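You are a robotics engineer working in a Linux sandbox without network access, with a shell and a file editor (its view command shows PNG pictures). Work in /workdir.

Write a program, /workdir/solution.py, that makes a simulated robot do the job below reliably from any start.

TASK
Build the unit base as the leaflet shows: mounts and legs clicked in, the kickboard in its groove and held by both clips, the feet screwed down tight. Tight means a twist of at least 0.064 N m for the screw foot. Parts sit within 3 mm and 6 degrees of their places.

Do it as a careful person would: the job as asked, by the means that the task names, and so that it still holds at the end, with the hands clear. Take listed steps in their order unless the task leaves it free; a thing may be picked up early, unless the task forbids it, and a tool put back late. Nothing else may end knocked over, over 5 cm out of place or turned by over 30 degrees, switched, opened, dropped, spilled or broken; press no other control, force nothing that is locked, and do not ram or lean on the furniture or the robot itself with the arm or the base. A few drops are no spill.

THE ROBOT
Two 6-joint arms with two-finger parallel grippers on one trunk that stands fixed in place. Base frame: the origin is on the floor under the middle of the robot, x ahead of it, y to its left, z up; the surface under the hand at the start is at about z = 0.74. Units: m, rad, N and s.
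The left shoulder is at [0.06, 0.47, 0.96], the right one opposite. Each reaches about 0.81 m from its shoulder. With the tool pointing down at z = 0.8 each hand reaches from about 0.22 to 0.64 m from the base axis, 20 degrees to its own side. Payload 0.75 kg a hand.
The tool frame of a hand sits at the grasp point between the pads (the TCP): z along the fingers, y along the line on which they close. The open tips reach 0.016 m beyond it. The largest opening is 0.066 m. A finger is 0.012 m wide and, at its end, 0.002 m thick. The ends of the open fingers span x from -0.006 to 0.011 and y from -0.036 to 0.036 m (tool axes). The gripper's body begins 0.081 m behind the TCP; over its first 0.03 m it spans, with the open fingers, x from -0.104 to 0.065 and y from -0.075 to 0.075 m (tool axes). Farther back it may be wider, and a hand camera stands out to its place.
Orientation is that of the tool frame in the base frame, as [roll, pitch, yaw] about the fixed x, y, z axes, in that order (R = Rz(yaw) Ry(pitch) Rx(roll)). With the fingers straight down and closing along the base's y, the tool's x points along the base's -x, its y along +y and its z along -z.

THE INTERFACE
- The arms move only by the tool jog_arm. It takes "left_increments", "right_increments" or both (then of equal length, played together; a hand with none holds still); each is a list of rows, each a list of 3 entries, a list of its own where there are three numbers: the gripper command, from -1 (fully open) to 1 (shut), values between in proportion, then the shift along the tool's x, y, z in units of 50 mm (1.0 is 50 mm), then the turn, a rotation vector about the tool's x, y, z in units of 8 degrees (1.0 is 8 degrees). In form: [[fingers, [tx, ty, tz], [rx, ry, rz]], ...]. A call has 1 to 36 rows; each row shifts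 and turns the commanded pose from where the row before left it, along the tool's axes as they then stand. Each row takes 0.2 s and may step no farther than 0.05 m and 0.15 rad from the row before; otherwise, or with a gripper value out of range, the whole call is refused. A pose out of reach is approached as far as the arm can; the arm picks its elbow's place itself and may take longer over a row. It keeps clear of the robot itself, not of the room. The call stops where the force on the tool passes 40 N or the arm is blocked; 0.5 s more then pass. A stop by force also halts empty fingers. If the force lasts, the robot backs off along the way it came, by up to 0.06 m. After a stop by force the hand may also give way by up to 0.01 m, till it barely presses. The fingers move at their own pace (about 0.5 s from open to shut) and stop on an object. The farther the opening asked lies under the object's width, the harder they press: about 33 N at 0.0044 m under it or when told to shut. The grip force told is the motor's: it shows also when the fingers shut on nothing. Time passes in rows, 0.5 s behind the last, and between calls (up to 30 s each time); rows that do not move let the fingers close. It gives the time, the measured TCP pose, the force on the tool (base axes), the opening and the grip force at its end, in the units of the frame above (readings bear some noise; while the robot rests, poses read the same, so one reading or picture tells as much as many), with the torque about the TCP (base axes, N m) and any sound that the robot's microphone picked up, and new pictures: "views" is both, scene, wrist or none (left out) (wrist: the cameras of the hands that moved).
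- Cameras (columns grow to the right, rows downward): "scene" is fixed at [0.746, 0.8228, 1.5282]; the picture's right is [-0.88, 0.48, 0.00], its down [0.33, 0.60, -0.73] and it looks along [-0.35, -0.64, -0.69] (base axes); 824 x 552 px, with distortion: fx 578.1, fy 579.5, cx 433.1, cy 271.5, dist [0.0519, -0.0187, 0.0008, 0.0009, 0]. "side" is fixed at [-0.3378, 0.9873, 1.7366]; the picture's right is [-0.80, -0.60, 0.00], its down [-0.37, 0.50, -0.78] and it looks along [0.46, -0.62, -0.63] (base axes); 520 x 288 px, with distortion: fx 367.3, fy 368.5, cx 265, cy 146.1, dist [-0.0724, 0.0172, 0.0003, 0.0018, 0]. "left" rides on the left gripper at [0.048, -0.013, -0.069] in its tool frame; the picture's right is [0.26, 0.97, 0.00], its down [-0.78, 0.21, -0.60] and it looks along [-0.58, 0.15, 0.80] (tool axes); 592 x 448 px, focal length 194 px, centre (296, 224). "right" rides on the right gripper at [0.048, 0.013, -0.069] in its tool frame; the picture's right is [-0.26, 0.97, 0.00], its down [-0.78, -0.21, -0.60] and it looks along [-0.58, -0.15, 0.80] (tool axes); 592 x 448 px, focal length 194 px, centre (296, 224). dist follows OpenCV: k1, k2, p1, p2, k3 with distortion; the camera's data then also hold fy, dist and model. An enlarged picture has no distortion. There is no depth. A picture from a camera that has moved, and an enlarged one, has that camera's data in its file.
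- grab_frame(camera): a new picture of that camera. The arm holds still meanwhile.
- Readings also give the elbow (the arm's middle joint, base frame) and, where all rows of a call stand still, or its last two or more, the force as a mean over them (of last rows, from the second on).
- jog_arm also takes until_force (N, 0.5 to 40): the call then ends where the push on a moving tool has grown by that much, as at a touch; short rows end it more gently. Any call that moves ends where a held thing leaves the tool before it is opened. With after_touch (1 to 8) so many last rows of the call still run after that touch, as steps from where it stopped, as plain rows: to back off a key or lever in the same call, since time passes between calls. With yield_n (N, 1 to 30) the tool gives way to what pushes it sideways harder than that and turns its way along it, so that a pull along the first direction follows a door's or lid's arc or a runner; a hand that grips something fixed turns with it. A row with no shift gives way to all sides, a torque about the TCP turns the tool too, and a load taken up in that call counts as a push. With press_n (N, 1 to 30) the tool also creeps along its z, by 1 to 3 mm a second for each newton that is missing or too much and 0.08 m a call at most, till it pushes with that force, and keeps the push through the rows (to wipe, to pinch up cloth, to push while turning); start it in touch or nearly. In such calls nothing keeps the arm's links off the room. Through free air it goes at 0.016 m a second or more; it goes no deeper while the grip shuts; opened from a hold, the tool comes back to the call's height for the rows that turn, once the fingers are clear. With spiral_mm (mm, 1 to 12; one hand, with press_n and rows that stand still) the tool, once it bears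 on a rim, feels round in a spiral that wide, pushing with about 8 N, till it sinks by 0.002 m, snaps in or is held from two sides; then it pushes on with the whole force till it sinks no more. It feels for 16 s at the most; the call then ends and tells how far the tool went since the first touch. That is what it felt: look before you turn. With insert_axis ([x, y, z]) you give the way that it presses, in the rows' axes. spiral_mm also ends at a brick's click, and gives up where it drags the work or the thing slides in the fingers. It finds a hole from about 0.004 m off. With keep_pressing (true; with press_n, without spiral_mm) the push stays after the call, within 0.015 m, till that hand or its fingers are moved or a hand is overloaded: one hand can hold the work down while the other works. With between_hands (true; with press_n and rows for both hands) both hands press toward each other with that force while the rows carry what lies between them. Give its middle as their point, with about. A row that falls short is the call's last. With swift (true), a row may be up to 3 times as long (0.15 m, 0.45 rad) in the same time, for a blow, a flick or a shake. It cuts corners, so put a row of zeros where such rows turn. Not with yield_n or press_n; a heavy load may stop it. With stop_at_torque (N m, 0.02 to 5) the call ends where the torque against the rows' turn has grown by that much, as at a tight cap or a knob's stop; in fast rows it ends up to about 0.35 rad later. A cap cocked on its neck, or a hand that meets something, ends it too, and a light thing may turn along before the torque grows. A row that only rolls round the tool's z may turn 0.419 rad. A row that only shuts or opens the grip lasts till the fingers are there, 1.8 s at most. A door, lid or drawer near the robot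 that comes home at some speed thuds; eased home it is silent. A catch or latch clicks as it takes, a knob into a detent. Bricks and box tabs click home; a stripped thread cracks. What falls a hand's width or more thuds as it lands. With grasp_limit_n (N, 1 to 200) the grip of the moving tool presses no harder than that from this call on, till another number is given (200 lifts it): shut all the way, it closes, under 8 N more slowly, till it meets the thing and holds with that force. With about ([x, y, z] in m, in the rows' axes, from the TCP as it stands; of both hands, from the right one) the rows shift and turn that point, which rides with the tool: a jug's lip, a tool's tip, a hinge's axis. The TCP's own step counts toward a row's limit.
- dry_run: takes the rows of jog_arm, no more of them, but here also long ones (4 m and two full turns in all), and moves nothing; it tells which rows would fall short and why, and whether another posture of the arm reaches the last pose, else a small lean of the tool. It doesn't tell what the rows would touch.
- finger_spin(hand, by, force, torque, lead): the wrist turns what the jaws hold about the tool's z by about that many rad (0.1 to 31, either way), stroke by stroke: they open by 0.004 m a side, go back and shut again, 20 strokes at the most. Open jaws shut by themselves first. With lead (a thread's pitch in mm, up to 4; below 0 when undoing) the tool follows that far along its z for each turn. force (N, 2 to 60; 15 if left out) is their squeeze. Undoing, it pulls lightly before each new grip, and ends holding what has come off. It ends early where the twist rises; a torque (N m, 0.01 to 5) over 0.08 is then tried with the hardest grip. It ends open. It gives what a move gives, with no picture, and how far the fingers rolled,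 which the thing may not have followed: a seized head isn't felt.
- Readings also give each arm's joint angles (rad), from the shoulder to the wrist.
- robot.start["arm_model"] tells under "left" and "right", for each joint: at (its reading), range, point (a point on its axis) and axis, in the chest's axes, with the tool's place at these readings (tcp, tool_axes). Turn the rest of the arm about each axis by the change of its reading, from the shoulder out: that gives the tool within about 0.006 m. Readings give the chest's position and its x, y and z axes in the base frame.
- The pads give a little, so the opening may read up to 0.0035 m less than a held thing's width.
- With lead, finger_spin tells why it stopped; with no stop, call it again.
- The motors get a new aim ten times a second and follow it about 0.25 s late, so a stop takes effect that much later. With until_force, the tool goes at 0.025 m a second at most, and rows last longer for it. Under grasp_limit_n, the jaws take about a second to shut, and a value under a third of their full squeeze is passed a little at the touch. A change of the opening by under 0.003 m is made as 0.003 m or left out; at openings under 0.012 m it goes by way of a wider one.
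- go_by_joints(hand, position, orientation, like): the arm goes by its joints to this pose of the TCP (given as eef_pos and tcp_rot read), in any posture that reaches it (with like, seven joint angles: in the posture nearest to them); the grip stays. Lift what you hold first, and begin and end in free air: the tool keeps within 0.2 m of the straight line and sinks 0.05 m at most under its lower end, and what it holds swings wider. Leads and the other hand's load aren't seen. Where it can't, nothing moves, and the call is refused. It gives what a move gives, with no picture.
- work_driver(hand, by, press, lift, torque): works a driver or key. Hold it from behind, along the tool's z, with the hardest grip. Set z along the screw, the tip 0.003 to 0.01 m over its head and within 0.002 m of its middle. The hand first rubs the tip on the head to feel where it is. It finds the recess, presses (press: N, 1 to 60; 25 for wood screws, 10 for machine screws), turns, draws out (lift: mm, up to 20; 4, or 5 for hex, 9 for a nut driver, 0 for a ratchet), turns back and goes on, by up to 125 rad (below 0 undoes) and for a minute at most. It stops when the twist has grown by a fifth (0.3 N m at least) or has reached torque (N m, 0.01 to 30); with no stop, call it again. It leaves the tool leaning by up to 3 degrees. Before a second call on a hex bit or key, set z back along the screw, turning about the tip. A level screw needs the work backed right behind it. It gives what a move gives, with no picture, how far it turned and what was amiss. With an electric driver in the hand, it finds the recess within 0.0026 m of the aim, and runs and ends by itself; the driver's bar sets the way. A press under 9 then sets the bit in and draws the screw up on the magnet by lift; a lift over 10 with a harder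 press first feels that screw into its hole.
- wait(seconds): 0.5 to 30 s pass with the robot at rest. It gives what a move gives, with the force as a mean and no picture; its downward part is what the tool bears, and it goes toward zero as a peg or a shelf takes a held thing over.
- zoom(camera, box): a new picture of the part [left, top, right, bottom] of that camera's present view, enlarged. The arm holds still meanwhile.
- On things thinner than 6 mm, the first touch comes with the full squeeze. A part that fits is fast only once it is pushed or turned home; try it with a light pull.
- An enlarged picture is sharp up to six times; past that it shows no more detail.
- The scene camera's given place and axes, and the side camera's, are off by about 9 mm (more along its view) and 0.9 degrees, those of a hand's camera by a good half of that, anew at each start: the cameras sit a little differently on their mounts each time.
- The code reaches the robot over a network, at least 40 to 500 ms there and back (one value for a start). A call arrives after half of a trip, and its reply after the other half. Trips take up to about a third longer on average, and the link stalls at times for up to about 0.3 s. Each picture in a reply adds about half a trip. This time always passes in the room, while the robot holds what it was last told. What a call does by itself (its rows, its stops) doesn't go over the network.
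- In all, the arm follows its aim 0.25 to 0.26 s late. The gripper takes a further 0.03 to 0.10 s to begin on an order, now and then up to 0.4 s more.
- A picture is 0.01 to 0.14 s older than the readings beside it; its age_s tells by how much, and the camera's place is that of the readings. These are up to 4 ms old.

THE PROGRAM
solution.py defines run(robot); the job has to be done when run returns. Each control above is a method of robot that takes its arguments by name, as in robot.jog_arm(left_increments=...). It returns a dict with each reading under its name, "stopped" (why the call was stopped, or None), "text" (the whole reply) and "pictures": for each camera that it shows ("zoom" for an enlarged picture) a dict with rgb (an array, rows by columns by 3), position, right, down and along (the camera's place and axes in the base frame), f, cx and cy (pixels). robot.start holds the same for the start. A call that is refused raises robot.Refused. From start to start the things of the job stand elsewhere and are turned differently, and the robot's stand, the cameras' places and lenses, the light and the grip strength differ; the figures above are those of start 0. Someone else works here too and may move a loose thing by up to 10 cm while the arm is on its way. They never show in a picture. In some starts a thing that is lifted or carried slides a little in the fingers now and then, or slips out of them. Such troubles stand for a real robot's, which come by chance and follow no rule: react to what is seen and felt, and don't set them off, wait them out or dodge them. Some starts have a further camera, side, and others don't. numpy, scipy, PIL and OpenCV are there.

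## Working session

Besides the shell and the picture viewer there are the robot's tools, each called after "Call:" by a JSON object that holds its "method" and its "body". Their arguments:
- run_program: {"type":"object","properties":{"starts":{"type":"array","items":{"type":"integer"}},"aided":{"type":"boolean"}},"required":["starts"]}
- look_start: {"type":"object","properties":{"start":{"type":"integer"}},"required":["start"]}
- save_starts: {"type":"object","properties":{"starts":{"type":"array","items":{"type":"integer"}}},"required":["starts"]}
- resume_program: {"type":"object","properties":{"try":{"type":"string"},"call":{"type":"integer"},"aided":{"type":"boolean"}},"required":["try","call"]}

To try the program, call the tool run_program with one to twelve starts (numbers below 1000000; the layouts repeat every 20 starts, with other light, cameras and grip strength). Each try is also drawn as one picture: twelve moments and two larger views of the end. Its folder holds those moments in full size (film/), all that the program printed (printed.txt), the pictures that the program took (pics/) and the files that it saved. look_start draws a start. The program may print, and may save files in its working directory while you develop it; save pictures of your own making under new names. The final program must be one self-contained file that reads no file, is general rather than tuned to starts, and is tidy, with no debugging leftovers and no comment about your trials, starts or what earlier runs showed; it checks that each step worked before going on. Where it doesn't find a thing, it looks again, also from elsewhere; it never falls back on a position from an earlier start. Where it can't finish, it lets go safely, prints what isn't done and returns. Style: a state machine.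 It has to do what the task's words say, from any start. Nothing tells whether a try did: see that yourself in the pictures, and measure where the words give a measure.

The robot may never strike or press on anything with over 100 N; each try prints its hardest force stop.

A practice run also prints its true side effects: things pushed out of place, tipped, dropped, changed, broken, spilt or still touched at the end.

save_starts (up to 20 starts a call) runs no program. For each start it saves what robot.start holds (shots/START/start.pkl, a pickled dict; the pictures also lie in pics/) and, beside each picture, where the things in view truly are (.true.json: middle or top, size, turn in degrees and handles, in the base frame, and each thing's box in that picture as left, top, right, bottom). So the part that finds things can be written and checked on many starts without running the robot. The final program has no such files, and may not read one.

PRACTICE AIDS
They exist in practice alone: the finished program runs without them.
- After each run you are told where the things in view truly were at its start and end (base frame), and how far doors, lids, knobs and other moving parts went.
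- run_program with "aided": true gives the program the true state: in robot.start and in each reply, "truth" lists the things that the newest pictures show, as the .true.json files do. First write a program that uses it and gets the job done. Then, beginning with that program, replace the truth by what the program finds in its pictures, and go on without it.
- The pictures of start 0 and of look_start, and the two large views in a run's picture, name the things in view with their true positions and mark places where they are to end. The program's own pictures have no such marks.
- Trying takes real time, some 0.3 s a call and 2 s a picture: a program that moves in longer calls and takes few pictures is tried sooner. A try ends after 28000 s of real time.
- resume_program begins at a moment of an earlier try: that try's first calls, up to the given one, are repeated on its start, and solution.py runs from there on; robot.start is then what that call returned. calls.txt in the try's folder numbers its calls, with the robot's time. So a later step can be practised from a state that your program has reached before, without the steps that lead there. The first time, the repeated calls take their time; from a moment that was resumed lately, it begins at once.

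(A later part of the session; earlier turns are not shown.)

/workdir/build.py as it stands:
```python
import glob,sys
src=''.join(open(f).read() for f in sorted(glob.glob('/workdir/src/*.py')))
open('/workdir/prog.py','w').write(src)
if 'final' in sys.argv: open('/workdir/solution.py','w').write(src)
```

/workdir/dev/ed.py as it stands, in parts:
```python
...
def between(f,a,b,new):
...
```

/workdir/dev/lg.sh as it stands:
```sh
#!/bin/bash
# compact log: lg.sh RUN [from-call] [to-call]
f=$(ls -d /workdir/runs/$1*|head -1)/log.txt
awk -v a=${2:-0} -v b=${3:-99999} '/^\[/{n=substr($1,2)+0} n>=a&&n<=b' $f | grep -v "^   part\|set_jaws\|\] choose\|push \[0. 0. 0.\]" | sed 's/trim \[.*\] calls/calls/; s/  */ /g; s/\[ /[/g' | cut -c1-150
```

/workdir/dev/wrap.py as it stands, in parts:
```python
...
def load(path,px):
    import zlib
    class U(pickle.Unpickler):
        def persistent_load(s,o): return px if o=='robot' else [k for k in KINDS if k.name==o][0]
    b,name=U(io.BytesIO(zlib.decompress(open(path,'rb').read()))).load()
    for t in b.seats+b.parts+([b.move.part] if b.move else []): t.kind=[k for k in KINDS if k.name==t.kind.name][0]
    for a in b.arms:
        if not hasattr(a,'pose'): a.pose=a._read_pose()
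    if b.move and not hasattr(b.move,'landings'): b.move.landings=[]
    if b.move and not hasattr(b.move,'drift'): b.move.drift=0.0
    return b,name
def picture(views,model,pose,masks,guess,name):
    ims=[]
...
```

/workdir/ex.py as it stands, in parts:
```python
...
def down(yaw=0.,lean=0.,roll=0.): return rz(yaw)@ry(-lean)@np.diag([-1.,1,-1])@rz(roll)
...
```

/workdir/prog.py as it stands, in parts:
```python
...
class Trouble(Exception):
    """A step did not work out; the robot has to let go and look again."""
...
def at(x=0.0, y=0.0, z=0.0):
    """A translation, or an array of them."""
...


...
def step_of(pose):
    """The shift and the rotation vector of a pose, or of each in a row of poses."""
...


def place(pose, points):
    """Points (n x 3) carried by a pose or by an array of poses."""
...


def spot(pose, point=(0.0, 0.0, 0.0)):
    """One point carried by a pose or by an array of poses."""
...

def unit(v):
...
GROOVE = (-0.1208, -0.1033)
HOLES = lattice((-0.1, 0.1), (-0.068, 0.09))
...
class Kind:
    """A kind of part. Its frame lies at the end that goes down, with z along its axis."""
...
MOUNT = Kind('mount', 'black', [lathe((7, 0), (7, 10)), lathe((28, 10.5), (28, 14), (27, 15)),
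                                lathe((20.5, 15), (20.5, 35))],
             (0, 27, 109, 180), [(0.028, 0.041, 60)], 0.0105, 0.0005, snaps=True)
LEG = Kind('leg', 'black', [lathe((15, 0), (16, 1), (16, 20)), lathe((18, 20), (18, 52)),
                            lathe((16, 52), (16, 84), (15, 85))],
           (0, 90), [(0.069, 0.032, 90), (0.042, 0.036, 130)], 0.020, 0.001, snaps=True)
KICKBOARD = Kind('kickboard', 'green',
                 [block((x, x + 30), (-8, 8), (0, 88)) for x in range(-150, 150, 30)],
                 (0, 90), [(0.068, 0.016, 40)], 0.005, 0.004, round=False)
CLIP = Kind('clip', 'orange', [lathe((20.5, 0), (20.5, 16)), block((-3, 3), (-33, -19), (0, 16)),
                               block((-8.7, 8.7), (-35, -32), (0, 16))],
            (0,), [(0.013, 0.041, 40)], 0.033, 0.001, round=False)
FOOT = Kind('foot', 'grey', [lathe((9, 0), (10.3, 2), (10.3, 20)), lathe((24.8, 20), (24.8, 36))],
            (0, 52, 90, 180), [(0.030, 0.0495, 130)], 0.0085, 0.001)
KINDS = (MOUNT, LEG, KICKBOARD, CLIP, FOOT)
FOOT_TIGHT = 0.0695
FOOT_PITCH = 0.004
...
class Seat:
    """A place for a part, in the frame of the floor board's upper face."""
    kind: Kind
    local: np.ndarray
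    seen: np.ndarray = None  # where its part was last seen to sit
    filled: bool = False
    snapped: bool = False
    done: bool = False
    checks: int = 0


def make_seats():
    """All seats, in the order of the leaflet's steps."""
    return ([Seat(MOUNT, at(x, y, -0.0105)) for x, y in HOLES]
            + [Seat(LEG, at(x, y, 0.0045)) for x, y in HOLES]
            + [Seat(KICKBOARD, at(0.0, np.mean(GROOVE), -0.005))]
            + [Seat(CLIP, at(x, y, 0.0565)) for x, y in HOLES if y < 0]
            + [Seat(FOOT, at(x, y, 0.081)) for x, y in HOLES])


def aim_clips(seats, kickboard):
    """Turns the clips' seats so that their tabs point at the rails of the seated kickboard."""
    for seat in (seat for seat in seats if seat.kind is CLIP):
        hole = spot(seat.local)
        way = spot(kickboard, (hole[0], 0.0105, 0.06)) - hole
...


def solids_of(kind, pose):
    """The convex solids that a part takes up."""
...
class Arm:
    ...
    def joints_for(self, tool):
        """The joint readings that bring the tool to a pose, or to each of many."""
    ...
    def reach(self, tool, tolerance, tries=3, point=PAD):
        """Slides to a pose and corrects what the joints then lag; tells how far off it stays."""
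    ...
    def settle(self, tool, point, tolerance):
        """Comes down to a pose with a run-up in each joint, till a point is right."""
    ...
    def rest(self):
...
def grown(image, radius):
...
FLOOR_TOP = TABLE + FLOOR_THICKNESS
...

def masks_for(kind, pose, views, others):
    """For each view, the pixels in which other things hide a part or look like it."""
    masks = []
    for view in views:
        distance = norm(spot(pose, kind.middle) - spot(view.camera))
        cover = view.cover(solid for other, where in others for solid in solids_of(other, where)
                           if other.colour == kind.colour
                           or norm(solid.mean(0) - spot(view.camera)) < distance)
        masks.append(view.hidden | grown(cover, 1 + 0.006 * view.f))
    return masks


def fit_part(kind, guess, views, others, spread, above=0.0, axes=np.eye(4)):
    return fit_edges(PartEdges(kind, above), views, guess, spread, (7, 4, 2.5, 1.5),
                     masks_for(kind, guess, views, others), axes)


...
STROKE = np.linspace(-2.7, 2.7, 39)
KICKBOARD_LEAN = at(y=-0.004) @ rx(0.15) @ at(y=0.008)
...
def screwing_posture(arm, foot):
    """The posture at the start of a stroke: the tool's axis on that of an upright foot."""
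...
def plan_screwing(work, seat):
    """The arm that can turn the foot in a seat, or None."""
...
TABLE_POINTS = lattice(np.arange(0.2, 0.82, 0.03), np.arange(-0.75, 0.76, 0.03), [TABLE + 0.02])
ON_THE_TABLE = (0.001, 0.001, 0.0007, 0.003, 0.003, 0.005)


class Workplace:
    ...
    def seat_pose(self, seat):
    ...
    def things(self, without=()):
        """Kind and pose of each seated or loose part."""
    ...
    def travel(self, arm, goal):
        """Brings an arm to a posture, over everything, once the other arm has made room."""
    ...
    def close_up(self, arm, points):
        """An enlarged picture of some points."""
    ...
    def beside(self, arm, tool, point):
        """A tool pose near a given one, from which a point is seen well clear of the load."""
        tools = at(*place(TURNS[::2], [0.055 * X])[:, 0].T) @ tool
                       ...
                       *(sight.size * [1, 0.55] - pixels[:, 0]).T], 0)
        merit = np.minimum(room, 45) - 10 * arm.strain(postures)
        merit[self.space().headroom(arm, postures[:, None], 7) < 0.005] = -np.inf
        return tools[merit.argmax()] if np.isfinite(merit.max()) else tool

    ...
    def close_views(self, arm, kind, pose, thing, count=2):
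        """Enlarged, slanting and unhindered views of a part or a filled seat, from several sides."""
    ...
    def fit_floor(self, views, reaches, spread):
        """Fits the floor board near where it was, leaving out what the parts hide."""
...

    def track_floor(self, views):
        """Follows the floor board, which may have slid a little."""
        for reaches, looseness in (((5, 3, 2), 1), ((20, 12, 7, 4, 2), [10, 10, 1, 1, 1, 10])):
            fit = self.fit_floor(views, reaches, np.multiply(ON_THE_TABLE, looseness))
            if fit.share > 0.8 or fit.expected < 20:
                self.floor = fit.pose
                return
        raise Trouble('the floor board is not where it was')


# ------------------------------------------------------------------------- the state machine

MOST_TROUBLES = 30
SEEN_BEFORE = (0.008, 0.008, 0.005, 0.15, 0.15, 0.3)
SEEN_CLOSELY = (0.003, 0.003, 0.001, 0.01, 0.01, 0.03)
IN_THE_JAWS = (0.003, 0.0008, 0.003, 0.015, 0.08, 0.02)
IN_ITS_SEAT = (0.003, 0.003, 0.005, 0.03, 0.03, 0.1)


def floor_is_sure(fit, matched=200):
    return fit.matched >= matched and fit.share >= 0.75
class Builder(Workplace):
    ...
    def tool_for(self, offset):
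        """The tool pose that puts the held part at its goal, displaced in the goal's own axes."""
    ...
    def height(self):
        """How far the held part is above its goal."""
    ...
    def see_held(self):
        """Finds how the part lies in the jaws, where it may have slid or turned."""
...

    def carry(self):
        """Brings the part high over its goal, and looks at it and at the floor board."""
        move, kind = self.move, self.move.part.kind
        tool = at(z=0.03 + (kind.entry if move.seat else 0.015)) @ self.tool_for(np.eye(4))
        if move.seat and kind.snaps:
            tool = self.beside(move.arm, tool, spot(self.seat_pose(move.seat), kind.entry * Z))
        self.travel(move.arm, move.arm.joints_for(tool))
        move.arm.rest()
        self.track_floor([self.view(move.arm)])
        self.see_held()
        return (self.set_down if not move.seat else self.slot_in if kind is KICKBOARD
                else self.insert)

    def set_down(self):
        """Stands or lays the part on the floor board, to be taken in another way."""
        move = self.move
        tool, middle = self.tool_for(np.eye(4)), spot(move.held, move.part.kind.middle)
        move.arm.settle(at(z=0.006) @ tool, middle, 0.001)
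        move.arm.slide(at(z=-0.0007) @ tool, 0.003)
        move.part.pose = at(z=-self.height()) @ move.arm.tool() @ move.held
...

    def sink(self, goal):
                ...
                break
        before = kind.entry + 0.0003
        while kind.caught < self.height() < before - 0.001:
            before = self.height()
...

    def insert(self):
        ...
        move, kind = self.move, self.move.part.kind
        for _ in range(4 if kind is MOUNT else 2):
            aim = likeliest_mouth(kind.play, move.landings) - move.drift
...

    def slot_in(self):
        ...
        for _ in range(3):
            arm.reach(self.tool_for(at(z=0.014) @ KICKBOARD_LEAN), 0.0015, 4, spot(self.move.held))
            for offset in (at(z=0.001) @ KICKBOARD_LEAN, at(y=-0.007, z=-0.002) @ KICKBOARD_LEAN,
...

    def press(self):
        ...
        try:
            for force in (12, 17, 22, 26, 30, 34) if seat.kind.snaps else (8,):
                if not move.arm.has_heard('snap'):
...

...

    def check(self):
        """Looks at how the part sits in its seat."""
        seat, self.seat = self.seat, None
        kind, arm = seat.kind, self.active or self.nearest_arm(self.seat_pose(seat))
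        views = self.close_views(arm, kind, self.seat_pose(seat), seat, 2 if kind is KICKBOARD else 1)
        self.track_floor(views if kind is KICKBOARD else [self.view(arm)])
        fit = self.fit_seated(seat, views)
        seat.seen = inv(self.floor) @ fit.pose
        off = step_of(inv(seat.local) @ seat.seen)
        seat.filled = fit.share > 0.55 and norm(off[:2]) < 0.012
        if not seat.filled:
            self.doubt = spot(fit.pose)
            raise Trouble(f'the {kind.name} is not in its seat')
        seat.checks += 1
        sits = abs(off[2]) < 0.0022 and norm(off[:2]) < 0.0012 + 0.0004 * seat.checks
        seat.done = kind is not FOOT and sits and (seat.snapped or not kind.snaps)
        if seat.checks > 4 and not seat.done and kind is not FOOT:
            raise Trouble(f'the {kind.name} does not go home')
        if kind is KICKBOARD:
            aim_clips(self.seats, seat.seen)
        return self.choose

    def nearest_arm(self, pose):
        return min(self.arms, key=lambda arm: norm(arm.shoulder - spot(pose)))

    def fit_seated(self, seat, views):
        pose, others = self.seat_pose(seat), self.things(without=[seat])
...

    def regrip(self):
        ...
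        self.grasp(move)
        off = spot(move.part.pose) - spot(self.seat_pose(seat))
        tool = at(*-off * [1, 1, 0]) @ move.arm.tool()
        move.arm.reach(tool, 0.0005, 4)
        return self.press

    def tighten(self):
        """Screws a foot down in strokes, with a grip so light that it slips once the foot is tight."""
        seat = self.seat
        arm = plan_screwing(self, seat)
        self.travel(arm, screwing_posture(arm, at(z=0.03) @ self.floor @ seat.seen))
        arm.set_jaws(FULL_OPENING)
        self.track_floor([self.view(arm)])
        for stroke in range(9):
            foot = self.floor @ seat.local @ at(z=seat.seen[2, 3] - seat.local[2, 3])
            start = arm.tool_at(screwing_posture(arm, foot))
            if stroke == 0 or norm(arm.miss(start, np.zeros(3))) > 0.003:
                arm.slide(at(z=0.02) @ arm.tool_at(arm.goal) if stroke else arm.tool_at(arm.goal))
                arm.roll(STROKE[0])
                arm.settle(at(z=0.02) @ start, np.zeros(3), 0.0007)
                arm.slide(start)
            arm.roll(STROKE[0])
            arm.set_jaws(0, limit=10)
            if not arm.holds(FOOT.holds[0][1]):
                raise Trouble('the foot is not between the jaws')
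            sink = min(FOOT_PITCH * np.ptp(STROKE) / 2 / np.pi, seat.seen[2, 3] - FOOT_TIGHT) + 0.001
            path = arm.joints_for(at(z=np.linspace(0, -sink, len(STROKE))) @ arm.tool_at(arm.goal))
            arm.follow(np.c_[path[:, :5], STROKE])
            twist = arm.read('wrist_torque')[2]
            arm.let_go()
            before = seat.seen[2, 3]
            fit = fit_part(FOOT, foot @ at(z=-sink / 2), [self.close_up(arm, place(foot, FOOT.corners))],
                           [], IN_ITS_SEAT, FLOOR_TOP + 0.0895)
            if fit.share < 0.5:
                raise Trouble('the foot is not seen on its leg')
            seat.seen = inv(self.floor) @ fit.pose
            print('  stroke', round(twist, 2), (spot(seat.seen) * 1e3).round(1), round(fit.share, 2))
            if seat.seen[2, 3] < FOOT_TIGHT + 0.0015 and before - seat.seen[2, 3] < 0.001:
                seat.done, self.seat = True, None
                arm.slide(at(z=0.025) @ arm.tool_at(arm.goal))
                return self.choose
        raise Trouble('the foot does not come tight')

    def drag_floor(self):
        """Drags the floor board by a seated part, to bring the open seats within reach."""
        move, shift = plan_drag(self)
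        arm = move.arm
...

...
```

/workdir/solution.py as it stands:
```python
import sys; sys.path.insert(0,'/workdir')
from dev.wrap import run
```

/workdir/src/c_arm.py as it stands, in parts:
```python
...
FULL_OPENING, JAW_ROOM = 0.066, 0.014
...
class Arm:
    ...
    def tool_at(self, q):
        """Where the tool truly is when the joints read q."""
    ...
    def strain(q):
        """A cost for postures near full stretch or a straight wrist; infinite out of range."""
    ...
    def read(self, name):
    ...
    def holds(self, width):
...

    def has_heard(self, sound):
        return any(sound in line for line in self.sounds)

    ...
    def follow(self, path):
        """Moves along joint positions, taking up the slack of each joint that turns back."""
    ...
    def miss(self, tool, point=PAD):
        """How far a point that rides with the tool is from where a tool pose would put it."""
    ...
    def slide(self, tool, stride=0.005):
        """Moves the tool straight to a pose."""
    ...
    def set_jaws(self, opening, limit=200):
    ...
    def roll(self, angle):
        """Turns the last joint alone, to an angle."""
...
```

View /workdir/v/a.png

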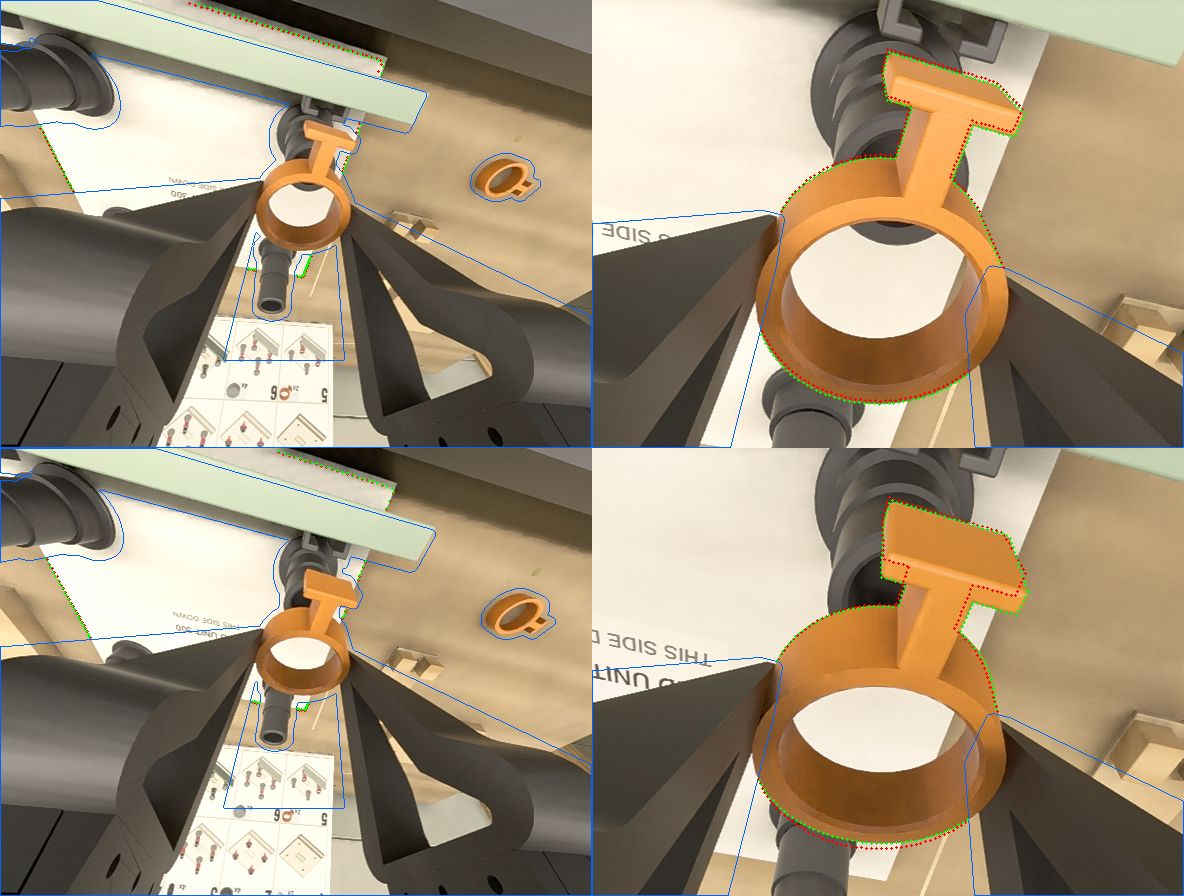

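```bash
cd /workdir && export OMP_NUM_THREADS=1 && python3 - <<'E'
from dev.ed import *
sub('b',"""    local: np.ndarray
    seen""","""    local: np.ndarray
    base: 'Seat' = None      # the seat of the part that takes this one
    seen""")
between('b','    return ([Seat(MOUNT','def aim_clips','''    mounts = [Seat(MOUNT, at(x, y, -0.0105)) for x, y in HOLES]
    legs = [Seat(LEG, at(z=0.015) @ mount.local, mount) for mount in mounts]
    kickboard = Seat(KICKBOARD, at(0.0, np.mean(GROOVE), -0.005))
    clips = [Seat(CLIP, at(z=0.052) @ leg.local, leg) for leg in legs if leg.local[1, 3] < 0]
    feet = [Seat(FOOT, at(z=0.0765) @ leg.local, leg) for leg in legs]
    return [*mounts, *legs, kickboard, *clips, *feet]


''')
between('f','def masks_for(','def fit_part(','''def masks_for(kind, pose, views, others):
    """For each view, the pixels in which other things hide a part or look like it."""
    solids = [(solid, other.colour if k < len(other.pieces) else 'black')
              for other, where in others for k, solid in enumerate(solids_of(other, where))]
    masks = []
    for view in views:
        eye = spot(view.camera)
        cover = view.cover(solid for solid, colour in solids if colour == kind.colour
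                           or norm(solid.mean(0) - eye) < norm(spot(pose, kind.middle) - eye))
        masks.append(view.hidden | grown(cover, 1 + 0.006 * view.f))
    return masks


''')
between('h','    def track_floor(',None,'''    def track_floor(self, views):
        """Follows the floor board, which may have slid a little; False if the views disagree."""
        for reaches, looseness in (((5, 3, 2), 1), ((20, 12, 7, 4, 2), [10, 10, 1, 1, 1, 10])):
            fit = self.fit_floor(views, reaches, np.multiply(ON_THE_TABLE, looseness))
            if fit.share > 0.8 or fit.expected < 20:
                self.floor = fit.pose
                return True
        return False

    def track_base(self, arm, base, held):
        """Follows the floor board by a part that is seated in it; False if that is not seen."""
        pose, top = self.seat_pose(base), 2 * base.kind.middle
        view = self.close_up(arm, place(pose, base.kind.corners))
        fit = fit_part(base.kind, pose, [view], self.things(without=[base]) + [held],
                       ON_THE_FLOOR, FLOOR_TOP)
        if fit.share > 0.65:
            self.floor = at(*spot(fit.pose, top) - spot(pose, top)) @ self.floor
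        return fit.share > 0.65
''')
sub('h',"ON_THE_TABLE = (0.001, 0.001, 0.0007, 0.003, 0.003, 0.005)\n","ON_THE_TABLE = (0.001, 0.001, 0.0007, 0.003, 0.003, 0.005)\nON_THE_FLOOR = (0.003, 0.003, 0.0006, 0.006, 0.006, 0.005)\n")
between('k','    def carry(self):','    def set_down(self):','''    def carry(self):
        """Brings the part high over its goal, and looks at it and at what is to take it."""
        arm, seat, kind = self.move.arm, self.move.seat, self.move.part.kind
        tool = at(z=0.03 + (kind.entry if seat else 0.015)) @ self.tool_for(np.eye(4))
        if seat and kind is not KICKBOARD:
            tool = self.beside(arm, tool, spot(self.seat_pose(seat), kind.entry * Z))
        self.travel(arm, arm.joints_for(tool))
        arm.rest()
        self.see_held()
        seen = self.track_floor([self.view(arm)])
        if not seat:
            return self.set_down
        if seat.base:
            seen = self.track_base(arm, seat.base, (kind, arm.tool() @ self.move.held))
        if not seen:
            raise Trouble(f'the seat of the {kind.name} is not where it was')
        return self.slot_in if kind is KICKBOARD else self.insert

''')
sub('k',"""        before = kind.entry + 0.0003
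        while kind.caught < self.height() < before - 0.001:""","""        before = kind.entry + 0.001
        while kind.caught < self.height() < before - 0.0015:""")
sub('k',"for _ in range(4 if kind is MOUNT else 2):","for _ in range(4 if kind is MOUNT else 1):")
sub('k',"arm.reach(self.tool_for(at(z=0.014) @ KICKBOARD_LEAN), 0.0015, 4, spot(self.move.held))","arm.settle(self.tool_for(at(z=0.011) @ KICKBOARD_LEAN), spot(self.move.held), 0.001)")
sub('k',"if seat.kind.snaps else (8,):","if seat.kind.snaps else (8, 10):")
between('k','    def check(self):','    def nearest_arm(','''    def check(self):
        """Looks at how the part sits in its seat."""
        seat, self.seat = self.seat, None
        kind, pose = seat.kind, self.seat_pose(seat)
        arm = self.active or min(self.arms, key=lambda arm: norm(arm.shoulder - spot(pose)))
        views = self.close_views(arm, kind, pose, seat, 2 if kind is KICKBOARD else 1)
        self.track_floor(views if kind is KICKBOARD else [self.view(arm)])
        fit = self.fit_seated(seat, views)
        seat.seen = inv(self.floor) @ fit.pose
        off = abs(step_of(inv(seat.local) @ seat.seen))
        seat.filled = fit.share > 0.55 and norm(off[:2]) < 0.012
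        if not seat.filled:
            self.doubt = spot(fit.pose)
            raise Trouble(f'the {kind.name} is not in its seat')
        seat.checks += 1
        sits = off[2] < 0.0022 and (kind.round or off[5] < 0.12)
        if kind is KICKBOARD:
            sits = sits and off[0] < 0.0012 + 0.0004 * seat.checks and off[3] < 0.04
            aim_clips(self.seats, seat.seen)
        seat.done = kind is not FOOT and sits and (seat.snapped or not kind.snaps)
        if seat.checks > 4 and not seat.done and kind is not FOOT:
            raise Trouble(f'the {kind.name} does not go home')
        return self.choose

''')
between('k','    def nearest_arm(','    def fit_seated(','')
sub('k',"""        off = spot(move.part.pose) - spot(self.seat_pose(seat))
        tool = at(*-off * [1, 1, 0]) @ move.arm.tool()
        move.arm.reach(tool, 0.0005, 4)
""","""        if seat.kind is KICKBOARD:
            move.arm.reach(self.tool_for(np.eye(4)), 0.0007, 4)
""")
sub('w',"    return b,name\n","""    if not hasattr(b.seats[4],'base') or b.seats[4].base is None:
        N=make_seats()
        for s,n in zip(b.seats,N): s.base=n.base and b.seats[N.index(n.base)]
    return b,name
""")
E
python3 build.py; python3 -c "
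from prog import *
print([(s.kind.name,spot(s.local).round(4).tolist()) for s in make_seats()][3::2])"; ls runs/028_start0/*.pz | tail -14 | xargs -n1 basename | tr '\n' ' '; echo '{"try":"028_start0","call":1055,"state":"carry","until":"done>=15 or b.troubles>1"}' > dev/cfg.json
```

```text
[('mount', [0.1, 0.09, -0.0105]), ('leg', [-0.1, 0.09, 0.0045]), ('leg', [0.1, 0.09, 0.0045]), ('clip', [-0.1, -0.068, 0.0565]), ('foot', [-0.1, -0.068, 0.081]), ('foot', [0.1, -0.068, 0.081])]
st_1010.pz st_1033.pz st_1042.pz st_1055.pz st_1060.pz st_1072.pz st_1077.pz st_1087.pz st_1092.pz st_1107.pz st_1112.pz st_1120.pz st_1126.pz st_1130.pz 
```

Call:
{"method": "resume_program", "body": {"try": "028_start0", "call": 1055}}

```text
start 0: the program ran to its end; ended at 2167 s after 213 calls; force stops 0; side effects: none; picture: runs/029_start0/film.png
truly, at the start (base frame, m): unit floor middle [0.391, 0.105, 0.749], turned -90.0 degrees; kickboard middle [0.398, 0.316, 0.789], turned 178.0 degrees; kickboard clip middle [0.386, 0.453, 0.748], turned -15.0 degrees; kickboard clip middle [0.259, 0.396, 0.748], turned 172.0 degrees; leg mount middle [0.365, 0.593, 0.757], turned 29.0 degrees; unit leg middle [0.261, -0.11, 0.758], turned -125.0 degrees; screw foot middle [0.609, -0.205, 0.758], turned 141.0 degrees; leg mount middle [0.478, 0.414, 0.764], turned -92.0 degrees; unit leg middle [0.366, -0.128, 0.782], turned -105.0 degrees; screw foot middle [0.519, -0.376, 0.758], turned 63.0 degrees; leg mount middle [0.567, 0.496, 0.764], turned -92.0 degrees; unit leg middle [0.467, -0.109, 0.758], turned -126.0 degrees; screw foot middle [0.301, -0.334, 0.758], turned -62.0 degrees; leg mount middle [0.564, 0.41, 0.764], turned -92.0 degrees; unit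 leg middle [0.586, -0.113, 0.758], turned 15.0 degrees; screw foot middle [0.294, -0.255, 0.758], turned -175.0 degrees
truly, at the end (base frame, m): unit floor middle [0.36, 0.06, 0.749], turned -84.0 degrees; kickboard middle [0.252, 0.053, 0.797], turned -84.0 degrees; kickboard clip middle [0.275, 0.152, 0.822], turned -90.0 degrees; kickboard clip middle [0.296, -0.047, 0.822], turned -89.0 degrees; leg mount middle [0.282, 0.152, 0.765], turned -42.0 degrees; unit leg middle [0.439, 0.169, 0.805], turned -74.0 degrees; screw foot middle [0.609, -0.205, 0.758], turned 141.0 degrees; leg mount middle [0.303, -0.047, 0.765], turned -139.0 degrees; unit leg middle [0.303, -0.047, 0.805], turned -84.0 degrees; screw foot middle [0.519, -0.376, 0.758], turned 63.0 degrees; leg mount middle [0.439, 0.169, 0.765], turned -111.0 degrees; unit leg middle [0.46, -0.03, 0.805], turned 25.0 degrees; screw foot middle [0.301, -0.334, 0.758], turned -62.0 degrees; leg mount middle [0.46, -0.03, 0.765], turned -107.0 degrees; unit leg middle [0.282, 0.152, 0.805], turned -44.0 degrees; screw foot middle [0.46, -0.03, 0.845], turned -157.0 degrees
done 11/15 troubles 2 calls 1268 t 2167 real 440 cpu 13
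```

```bash
cd /workdir; dev/lg.sh 029 | grep -v "examine_" | head -150
```

```text
[1055 t1790 r0 c0] carry left clip at [390. 458. 740.] tilt 0 lean 0/0 w 0.041 -> seat[-100. -68. 56.]
 fit f1059_01_carry_clip 188 1.00 d [0.1 0.3 0.6] [-0.3 0.1 -0.6]
 fit f1060_02_carry_floor 34 0.94 d [-1.5 -2.7 -0.1] [-0. -0.3 -0.3]
 fit f1061_03_carry_leg 89 0.95 d [1.2 -1. -2.5] [-0. -0.1 0. ]
[1061 t1797 r10 c1] insert 
 settle [-0.04 -0.23 0.36] calls 3
 height 33.6 xy [-0.2 0.9] F [-0.9 3.4 12.6]
[1066 t1807 r21 c1] carry left clip at [390. 458. 740.] tilt 0 lean 0/0 w 0.041 -> seat[-100. -68. 56.]
 fit f1070_04_carry_clip 180 0.99 d [0. 0.3 0.2] [-3.9 0.5 -0.1]
 fit f1071_05_carry_floor 35 0.97 d [-0.6 -0.7 -0. ] [-0. -0.1 -0.4]
 fit f1072_06_carry_leg 96 0.97 d [0.2 -0.4 0. ] [0. 0. 0.]
[1072 t1811 r27 c1] insert 
 settle [0.16 0.05 -0.08] calls 3
 height 28.1 xy [-0.2 0. ] F [0.7 -0.6 2.4]
 height 21.0 xy [-0.1 0.2] F [0.9 -0.4 2.1]
 height 14.4 xy [0. 0.1] F [-0.1 0. 2.6]
 height 7.0 xy [-0.3 -0. ] F [0.1 -0.7 2.8]
 height 0.1 xy [-0.1 0.1] F [0.2 -0.4 3.3]
[1080 t1823 r44 c2] press 
 push [-0. -0. -8.] p [259.72 153.84 827.14] F [0.8 0. 10.6] calls 1
 push [-0. -0. -10.] p [259.71 153.91 827.05] F [1.5 -1.9 12.7] calls 1
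[1082 t1826 r47 c2] release 
[1086 t1831 r53 c2] check 
 fit f1092_07_check_floor 55 0.98 d [-0.2 -0.1 -0.1] [0. -0.1 -0.2]
 fit f1092_08_check_clip 91 0.71 d [0.5 -0.8 -1.4] [1.9 -1.1 2.8]
 fit f1092_09_check_clip 113 0.54 d [-3.2 1.9 -2.8] [-7.2 -2. 5.7]
 fit f1092_10_check_clip 66 0.34 d [0.8 -1.6 2.3] [-1.2 -1.3 0.6]
 fit f1092_11_check_clip 69 0.35 d [0.2 -1.5 -5.1] [-0.4 -1.3 1.4]
 fit f1092_12_check_clip 74 0.38 d [2.8 -3.2 -17.1] [-3. 1.6 1. ]
[1092 t1840 r61 c3] examine left clip at [260. 389. 740.] tilt 0 lean 0/0 w 0.041 -> seat[100. -68. 56.]
[1102 t1862 r80 c4] pick left clip at [261. 388. 739.] tilt 0 lean 0/0 w 0.041 -> seat[100. -68. 56.]
 fit f1108_14_pick_clip 150 0.99 d [0.4 -0. 0.1] [-0.2 0.2 -0. ]
 settle [-0.43 0.68 -0.8 ] calls 2
[1114 t1881 r97 c5] carry left clip at [260. 388. 740.] tilt 0 lean 0/0 w 0.041 -> seat[100. -68. 56.]
 fit f1118_15_carry_clip 193 0.99 d [0.1 -0.3 0.9] [-0.4 0.7 0.1]
 fit f1119_16_carry_floor 84 0.98 d [0.1 -0.2 -0.2] [0. 0. -0.]
 fit f1120_17_carry_leg 98 1.00 d [0. 0.2 -0.1] [0. 0. 0.]
[1120 t1889 r107 c5] insert 
 settle [-0.2 -0.41 0.67] calls 2
 height 26.8 xy [-0.4 1. ] F [0.4 -1.1 2.3]
 height 20.6 xy [-0.5 1. ] F [-0.1 0.8 3.3]
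 height 13.4 xy [-0.4 1.2] F [0.8 -1.7 2.2]
 height 9.4 xy [-0. 1.3] F [0.4 -2.7 7.6]
 height 0.6 xy [-0.1 1. ] F [0. -0.8 6. ]
[1127 t1900 r120 c5] press 
 push [-0. -0. -8.] p [258.77 -46.3 827.23] F [-1.9 4.5 9.2] calls 1
 push [-0. -0. -10.] p [258.72 -46.52 827.18] F [-2.4 4.5 13. ] calls 1
[1129 t1902 r124 c5] release 
[1133 t1907 r130 c5] check 
 fit f1138_18_check_floor 50 1.00 d [-0.5 0.4 -0.1] [0. 0. 0.]
 fit f1138_19_check_clip 92 0.77 d [-0.4 0.6 0.5] [-1.3 -3.3 -2.3]
 fit f1138_20_check_clip 59 0.42 d [-9.2 2.1 6.7] [-1. -3.1 4.9]
 fit f1138_21_check_clip 57 0.28 d [0.9 0.1 3.1] [-1.9 -3.7 -0.4]
 fit f1138_22_check_clip 54 0.26 d [-0.4 0.6 -3.2] [-1.7 -5.7 -1.8]
 fit f1138_23_check_clip 58 0.28 d [-0.1 0.5 -11.7] [-1.5 -4.6 -0.9]
[1138 t1914 r137 c7] examine right foot at [293. -255. 741.] tilt 0 lean 0/0 w 0.050 -> seat[100. -68. 81.]
[1148 t1938 r156 c8] pick right foot at [294. -255. 740.] tilt 0 lean 0/0 w 0.050 -> seat[100. -68. 81.]
 fit f1154_26_pick_foot 168 0.88 d [0.5 -0.3 -0.6] [-0.1 -0.1 -0.4]
 settle [0.69 0.48 -0.11] calls 2
[1160 t1959 r174 c8] carry right foot at [294. -255. 739.] tilt 1 lean 1/0 w 0.050 -> seat[100. -68. 81.]
 fit f1164_27_carry_foot 147 0.94 d [0.7 -0.4 0.3] [-0.7 3.1 0.2]
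 fit f1165_28_carry_floor 98 1.00 d [0.4 0.6 0.5] [0. -0. -0.]
 fit f1166_29_carry_leg 0 0.00 d [-0. -0. 0.] [0. -0. 0.]
!! carry: the seat of the foot is not where it was
[1166 t1966 r183 c9] recover 
[1169 t1975 r192 c9] find_floor 
 fit f1172_30_find_floor_floor 97 0.74 d [0.4 3.9 1. ] [-1.8 0.3 0.5]
 fit f1172_31_find_floor_floor 103 0.66 d [25.5 -12.8 -0.4] [0.2 0.1 7.4]
 fit f1175_32_find_floor_floor 107 1.00 d [-0. -1. 0.1] [-0. 0. 0.]
 fit f1175_33_find_floor_floor 75 0.38 d [-2.8 1.1 -2.7] [-0. 0. 2.]
 fit f1178_34_find_floor_floor 109 1.00 d [-0.8 -0.5 -0.7] [-0.1 -0.5 -0. ]
 fit f1178_35_find_floor_floor 109 1.00 d [-0.1 -0.3 -0.8] [-0. -0.5 -0.1]
 fit f1181_36_find_floor_floor 104 0.87 d [-0.2 -1.4 -0.5] [-0. 0. 0.]
 fit f1181_37_find_floor_floor 100 0.76 d [9.5 -12.1 0.7] [-2.8 -0. 5.1]
 fit f1184_38_find_floor_floor 134 1.00 d [0.2 -1. -0.2] [-0.2 0.3 0.1]
 floor [327.1 52.1 758. ] -91.0
[1184 t2002 r224 c11] carry right foot at [294. -255. 739.] tilt 1 lean 4/3 w 0.050 -> seat[100. 90. 81.]
 fit f1188_39_carry_foot 147 0.92 d [-0.1 -0.1 0.1] [0.2 0. -0.1]
 fit f1189_40_carry_floor 38 1.00 d [-0.3 0.9 0.4] [-0. 0.1 -0.1]
 fit f1190_41_carry_leg 107 1.00 d [-0.4 -0.3 -0.2] [0. 0. 0.]
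[1190 t2014 r239 c11] insert 
 settle [-0.27 -0.02 1.74] calls 2
 height 2.1 xy [0.8 -0.3] F [-0.3 1.9 2.1]
 height -0.6 xy [-0.1 -0.3] F [1.3 1.5 4.8]
[1194 t2022 r247 c11] press 
 push [-0. -0. -8.] p [414.66 -49.33 868.64] F [-3.2 -2.7 9.8] calls 1
 push [-0. -0. -10.] p [414.75 -49.29 868.52] F [2.9 3.8 15. ] calls 1
[1196 t2024 r252 c11] release 
[1200 t2029 r259 c12] check 
 fit f1205_42_check_floor 75 1.00 d [0.7 -0.1 0.8] [0. 0. -0.]
 fit f1205_43_check_foot 137 0.80 d [-1.1 1.3 -0.7] [-1.4 -1.3 0.3]
 fit f1205_44_check_foot 139 0.81 d [-1.4 1.6 -9.2] [-1.4 -1. 9.5]
[1205 t2033 r264 c12] tighten 
 fit f1210_45_tighten_floor 111 1.00 d [-0.2 0.8 0.3] [0. 0. -0.1]
 settle [-0.24 0.51 1.22] calls 2
 fit f1224_46_tighten_foot 171 0.85 d [0.2 -1.7 -1. ] [1.6 -0.6 1.9]
 stroke 0.09 [100.5 89.2 76.6] 0.85
 settle [0.49 0.14 0.39] calls 2
 fit f1239_47_tighten_foot 177 0.89 d [0.1 -1.6 -1.1] [2.1 -0.7 2. ]
 stroke 0.09 [100.4 89.4 73.4] 0.89
 fit f1249_48_tighten_foot 169 0.85 d [0. -1.7 -1.5] [1.8 -0.6 -4.3]
 stroke 0.1 [100.4 89.3 69.7] 0.85
 fit f1259_49_tighten_foot 86 0.54 d [8.8 -5.6 -3.3] [12.5 0.4 -0.8]
 stroke 0.34 [108.7 90.9 66.5] 0.54
 settle [-0.02 0.2 0.74] calls 2
!! tighten: the foot is not between the jaws
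[1268 t2167 r439 c13] recover 
done 11/15 troubles 2 calls 1268 t 2167 real 440 cpu 13
```

```bash
cd /workdir && cat > dev/pic.py <<'E'
import sys,glob,cv2,numpy as np
d=glob.glob(f'/workdir/runs/{sys.argv[1]}*')[0]
a=[]
for n in sys.argv[2:]:
    im=cv2.imread(sorted(glob.glob(f'{d}/f{n}*.jpg'))[0])
    a+=[cv2.resize(im[:,k:k+592],(444,336),interpolation=cv2.INTER_AREA) for k in range(0,im.shape[1],592)]
c=min(len(a),3) if len(a)!=4 else 2
a+=[a[0]*0]*(-len(a)%c)
cv2.imwrite('/workdir/v/a.png',np.vstack([np.hstack(a[k:k+c]) for k in range(0,len(a),c)]))
E
python3 dev/pic.py 029 1061_03 1166_29 1092_08 1138_19 1205_43 1224_46
```

```text
(no output)
```

View /workdir/v/a.png

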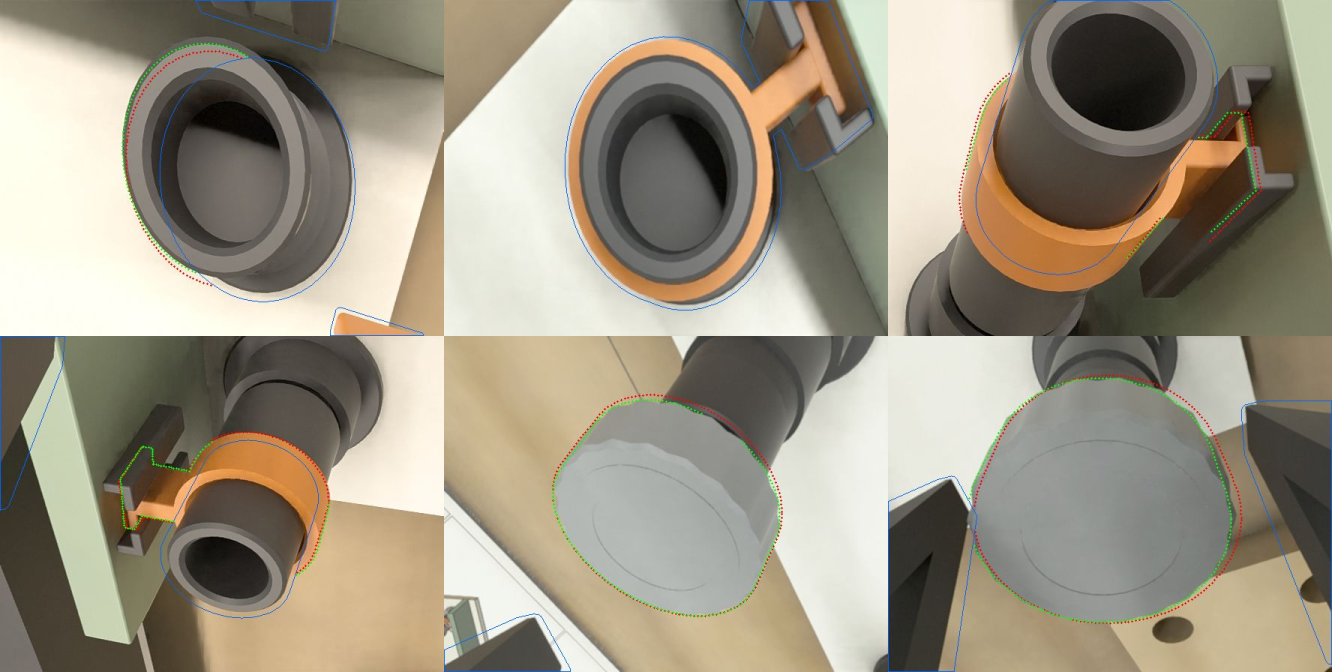

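```bash
cd /workdir && export OMP_NUM_THREADS=1 && python3 - <<'E'
from dev.ed import *
sub('b',"KINDS = (MOUNT,","""POST = Kind('post', 'black', LEG.pieces + [piece - 0.015 * Z for piece in MOUNT.pieces],
            (0,), LEG.holds, LEG.entry, LEG.play)
KINDS = (MOUNT,""")
sub('b',"""    feet = [Seat(FOOT, at(z=0.0765) @ leg.local, leg) for leg in legs]
""","""    clip_on = {clip.base: clip for clip in clips}
    feet = [Seat(FOOT, at(z=0.0765) @ leg.local, clip_on.get(leg, leg)) for leg in legs]
""")
sub('b',"# the seat of the part that takes this one","# the seat of the part next below it")
sub('f',"""    solids = [(solid, other.colour if k < len(other.pieces) else 'black')
""","""    solids = [(solid, other.colour == kind.colour or k >= len(other.pieces))
""")
sub('f',"""solid for solid, colour in solids if colour == kind.colour""","""solid for solid, alike in solids if alike""")
between('h',"        pose, top = self.seat_pose(base)",None,'''        kind, own = (POST, [base, base.base]) if base.kind is LEG else (base.kind, [base])
        pose, top = self.seat_pose(base), kind.holds[0][0] * Z
        view = self.close_up(arm, place(pose, kind.corners))
        fit = fit_part(kind, pose, [view], self.things(without=own) + [held], ON_THE_FLOOR, FLOOR_TOP)
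        seen = fit.share > 0.65 and fit.matched > 40
        if seen:
            self.floor = at(*(spot(fit.pose, top) - spot(pose, top))[:2]) @ self.floor
        return seen
''')
sub('h',"(0.003, 0.003, 0.0006, 0.006, 0.006, 0.005)","(0.003, 0.003, 0.0004, 0.005, 0.005, 0.005)")
sub('h',"""        merit = np.minimum(room, 45) - 10 * arm.strain(postures)
""","""        steepness = unit(spot(tools @ arm.eye) - point)[:, 2]
        merit = np.minimum(room, 45) + 60 * steepness - 10 * arm.strain(postures)
""")
sub('h',"from which a point is seen well clear of the load.","from which a point is seen from above, clear of the load.")
sub('c',"""    def has_heard(self""","""    def twist(self):
        \"\"\"The torque against a roll of the tool, with that of the joint's own friction.\"\"\"
        return -self.pose[:3, 2] @ self.read('wrist_torque')

    def has_heard(self""")
between('k','    def tighten(self):','    def drag_floor(self):','''    def tighten(self):
        """Screws a foot down, stroke by stroke, till it bears the twist that makes it tight."""
        seat = self.seat
        arm = plan_screwing(self, seat)
        self.travel(arm, screwing_posture(arm, at(z=0.03) @ self.floor @ seat.seen))
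        arm.set_jaws(FULL_OPENING)
        self.track_floor([self.view(arm)])
        for _ in range(8):
            left = self.see_foot(arm, seat)
            twist = self.stroke(arm, self.floor @ seat.seen, left)
            print('  stroke', round(twist, 3), round(left * 1e3, 1))
            if twist > TIGHT_TWIST:
                if self.see_foot(arm, seat) > 0.002:
                    raise Trouble('the foot jams before it is down')
                seat.done, self.seat = True, None
                arm.slide(at(z=0.025) @ arm.tool_at(arm.goal))
                return self.choose
        raise Trouble('the foot does not come tight')

    def see_foot(self, arm, seat):
        """Finds the foot between the open jaws; tells how far it has yet to go down."""
        pose = self.floor @ seat.local @ at(z=seat.seen[2, 3] - seat.local[2, 3] - 0.001)
        view = self.close_up(arm, place(pose, FOOT.corners))
        fit = fit_part(FOOT, pose, [view], [], ON_ITS_LEG, FLOOR_TOP + FOOT_TIGHT + 0.02)
        if fit.share < 0.6:
            raise Trouble('the foot is not seen on its leg')
        seat.seen = inv(self.floor) @ at(*spot(fit.pose, 0.028 * Z) - spot(pose, 0.028 * Z)) @ pose
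        return seat.seen[2, 3] - FOOT_TIGHT

    def stroke(self, arm, foot, left):
        """Turns the foot, by small steps where it may come down; tells the twist that it bears."""
        start = screwing_posture(arm, foot)
        arm.roll(start[5])
        if norm(arm.miss(arm.tool_at(start), np.zeros(3))) > 0.002:
            arm.slide(at(z=0.02) @ arm.tool_at(arm.goal))
            arm.settle(at(z=0.02) @ arm.tool_at(start), np.zeros(3), 0.0007)
            arm.slide(arm.tool_at(start))
        arm.roll(STROKE[1])
        idle = arm.twist()
        arm.set_jaws(0, limit=10)
        if not arm.holds(FOOT.holds[0][1]):
            raise Trouble('the foot is not between the jaws')
        sunk = FOOT_PITCH * (STROKE[2:] - STROKE[1]) / 2 / np.pi
        path = arm.joints_for(at(z=-np.minimum(sunk, left)) @ arm.tool_at(arm.goal))
        path[:, 5] = STROKE[2:]
        tw = []
        for piece in np.split(path, np.flatnonzero(sunk > left - 0.001)):
            if len(piece):
                arm.follow(piece)
                twist = arm.twist() - idle
                tw.append(twist)
                if twist > TIGHT_TWIST:
                    break
        print('  idle', round(idle, 3), np.round(tw, 2))
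        arm.set_jaws(FULL_OPENING)
        return twist

''')
sub('k',"IN_ITS_SEAT = (0.003, 0.003, 0.005, 0.03, 0.03, 0.1)\n","IN_ITS_SEAT = (0.003, 0.003, 0.005, 0.03, 0.03, 0.1)\nON_ITS_LEG = (0.002, 0.002, 0.003, 0.01, 0.01, 0.01)\nTIGHT_TWIST = 0.12\n")
sub('w',"""    if not hasattr(b.seats[4],'base') or b.seats[4].base is None:
""","""    if True:
""")
E
grep -n "def roll" -A6 src/c_arm.py; python3 build.py;  echo '{"try":"029_start0","call":1160,"state":"carry","until":"done>=15 or b.troubles>1"}' > dev/cfg.json
```

```text
244:    def roll(self, angle):
245-        """Turns the last joint alone, to an angle."""
246-        self.follow(np.linspace(self.goal, np.r_[self.goal[:5], angle], 40)[1:]
247-                    if abs(angle - self.goal[5]) > 0.5 else [np.r_[self.goal[:5], angle]])
248-
249-    def measure_play(self):
250-        """Swings all joints a little to find their sag and the slack that friction leaves."""
```

Call:
{"method": "resume_program", "body": {"try": "029_start0", "call": 1160}}

```text
start 0: the program ran to its end; ended at 3013 s after 671 calls; force stops 0; side effects: none; picture: runs/030_start0/film.png
truly, at the start (base frame, m): unit floor middle [0.391, 0.105, 0.749], turned -90.0 degrees; kickboard middle [0.398, 0.316, 0.789], turned 178.0 degrees; kickboard clip middle [0.386, 0.453, 0.748], turned -15.0 degrees; kickboard clip middle [0.259, 0.396, 0.748], turned 172.0 degrees; leg mount middle [0.365, 0.593, 0.757], turned 29.0 degrees; unit leg middle [0.261, -0.11, 0.758], turned -125.0 degrees; screw foot middle [0.609, -0.205, 0.758], turned 141.0 degrees; leg mount middle [0.478, 0.414, 0.764], turned -92.0 degrees; unit leg middle [0.366, -0.128, 0.782], turned -105.0 degrees; screw foot middle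 [0.519, -0.376, 0.758], turned 63.0 degrees; leg mount middle [0.567, 0.496, 0.764], turned -92.0 degrees; unit leg middle [0.467, -0.109, 0.758], turned -126.0 degrees; screw foot middle [0.301, -0.334, 0.758], turned -62.0 degrees; leg mount middle [0.564, 0.41, 0.764], turned -92.0 degrees; unit leg middle [0.586, -0.113, 0.758], turned 15.0 degrees; screw foot middle [0.294, -0.255, 0.758], turned -175.0 degrees
truly, at the end (base frame, m): unit floor middle [0.296, 0.014, 0.749], turned -91.0 degrees; kickboard middle [0.188, 0.02, 0.797], turned -91.0 degrees; kickboard clip middle [0.222, 0.116, 0.822], turned -97.0 degrees; kickboard clip middle [0.219, -0.084, 0.822], turned -97.0 degrees; leg mount middle [0.229, 0.115, 0.765], turned -48.0 degrees; unit leg middle [0.387, 0.113, 0.805], turned -81.0 degrees; screw foot middle [0.229, 0.115, 0.845], turned 167.0 degrees; leg mount middle [0.226, -0.085, 0.765], turned -146.0 degrees; unit leg middle [0.226, -0.085, 0.805], turned -91.0 degrees; screw foot middle [0.384, -0.087, 0.845], turned 103.0 degrees; leg mount middle [0.387, 0.113, 0.765], turned -118.0 degrees; unit leg middle [0.384, -0.087, 0.805], turned 18.0 degrees; screw foot middle [0.387, 0.113, 0.845], turned -162.0 degrees; leg mount middle [0.384, -0.087, 0.765], turned -113.0 degrees; unit leg middle [0.229, 0.115, 0.805], turned -51.0 degrees; screw foot middle [0.226, -0.085, 0.845], turned -163.0 degrees
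done 15/15 troubles 1 calls 1831 t 3013 real 1756 cpu 31
```

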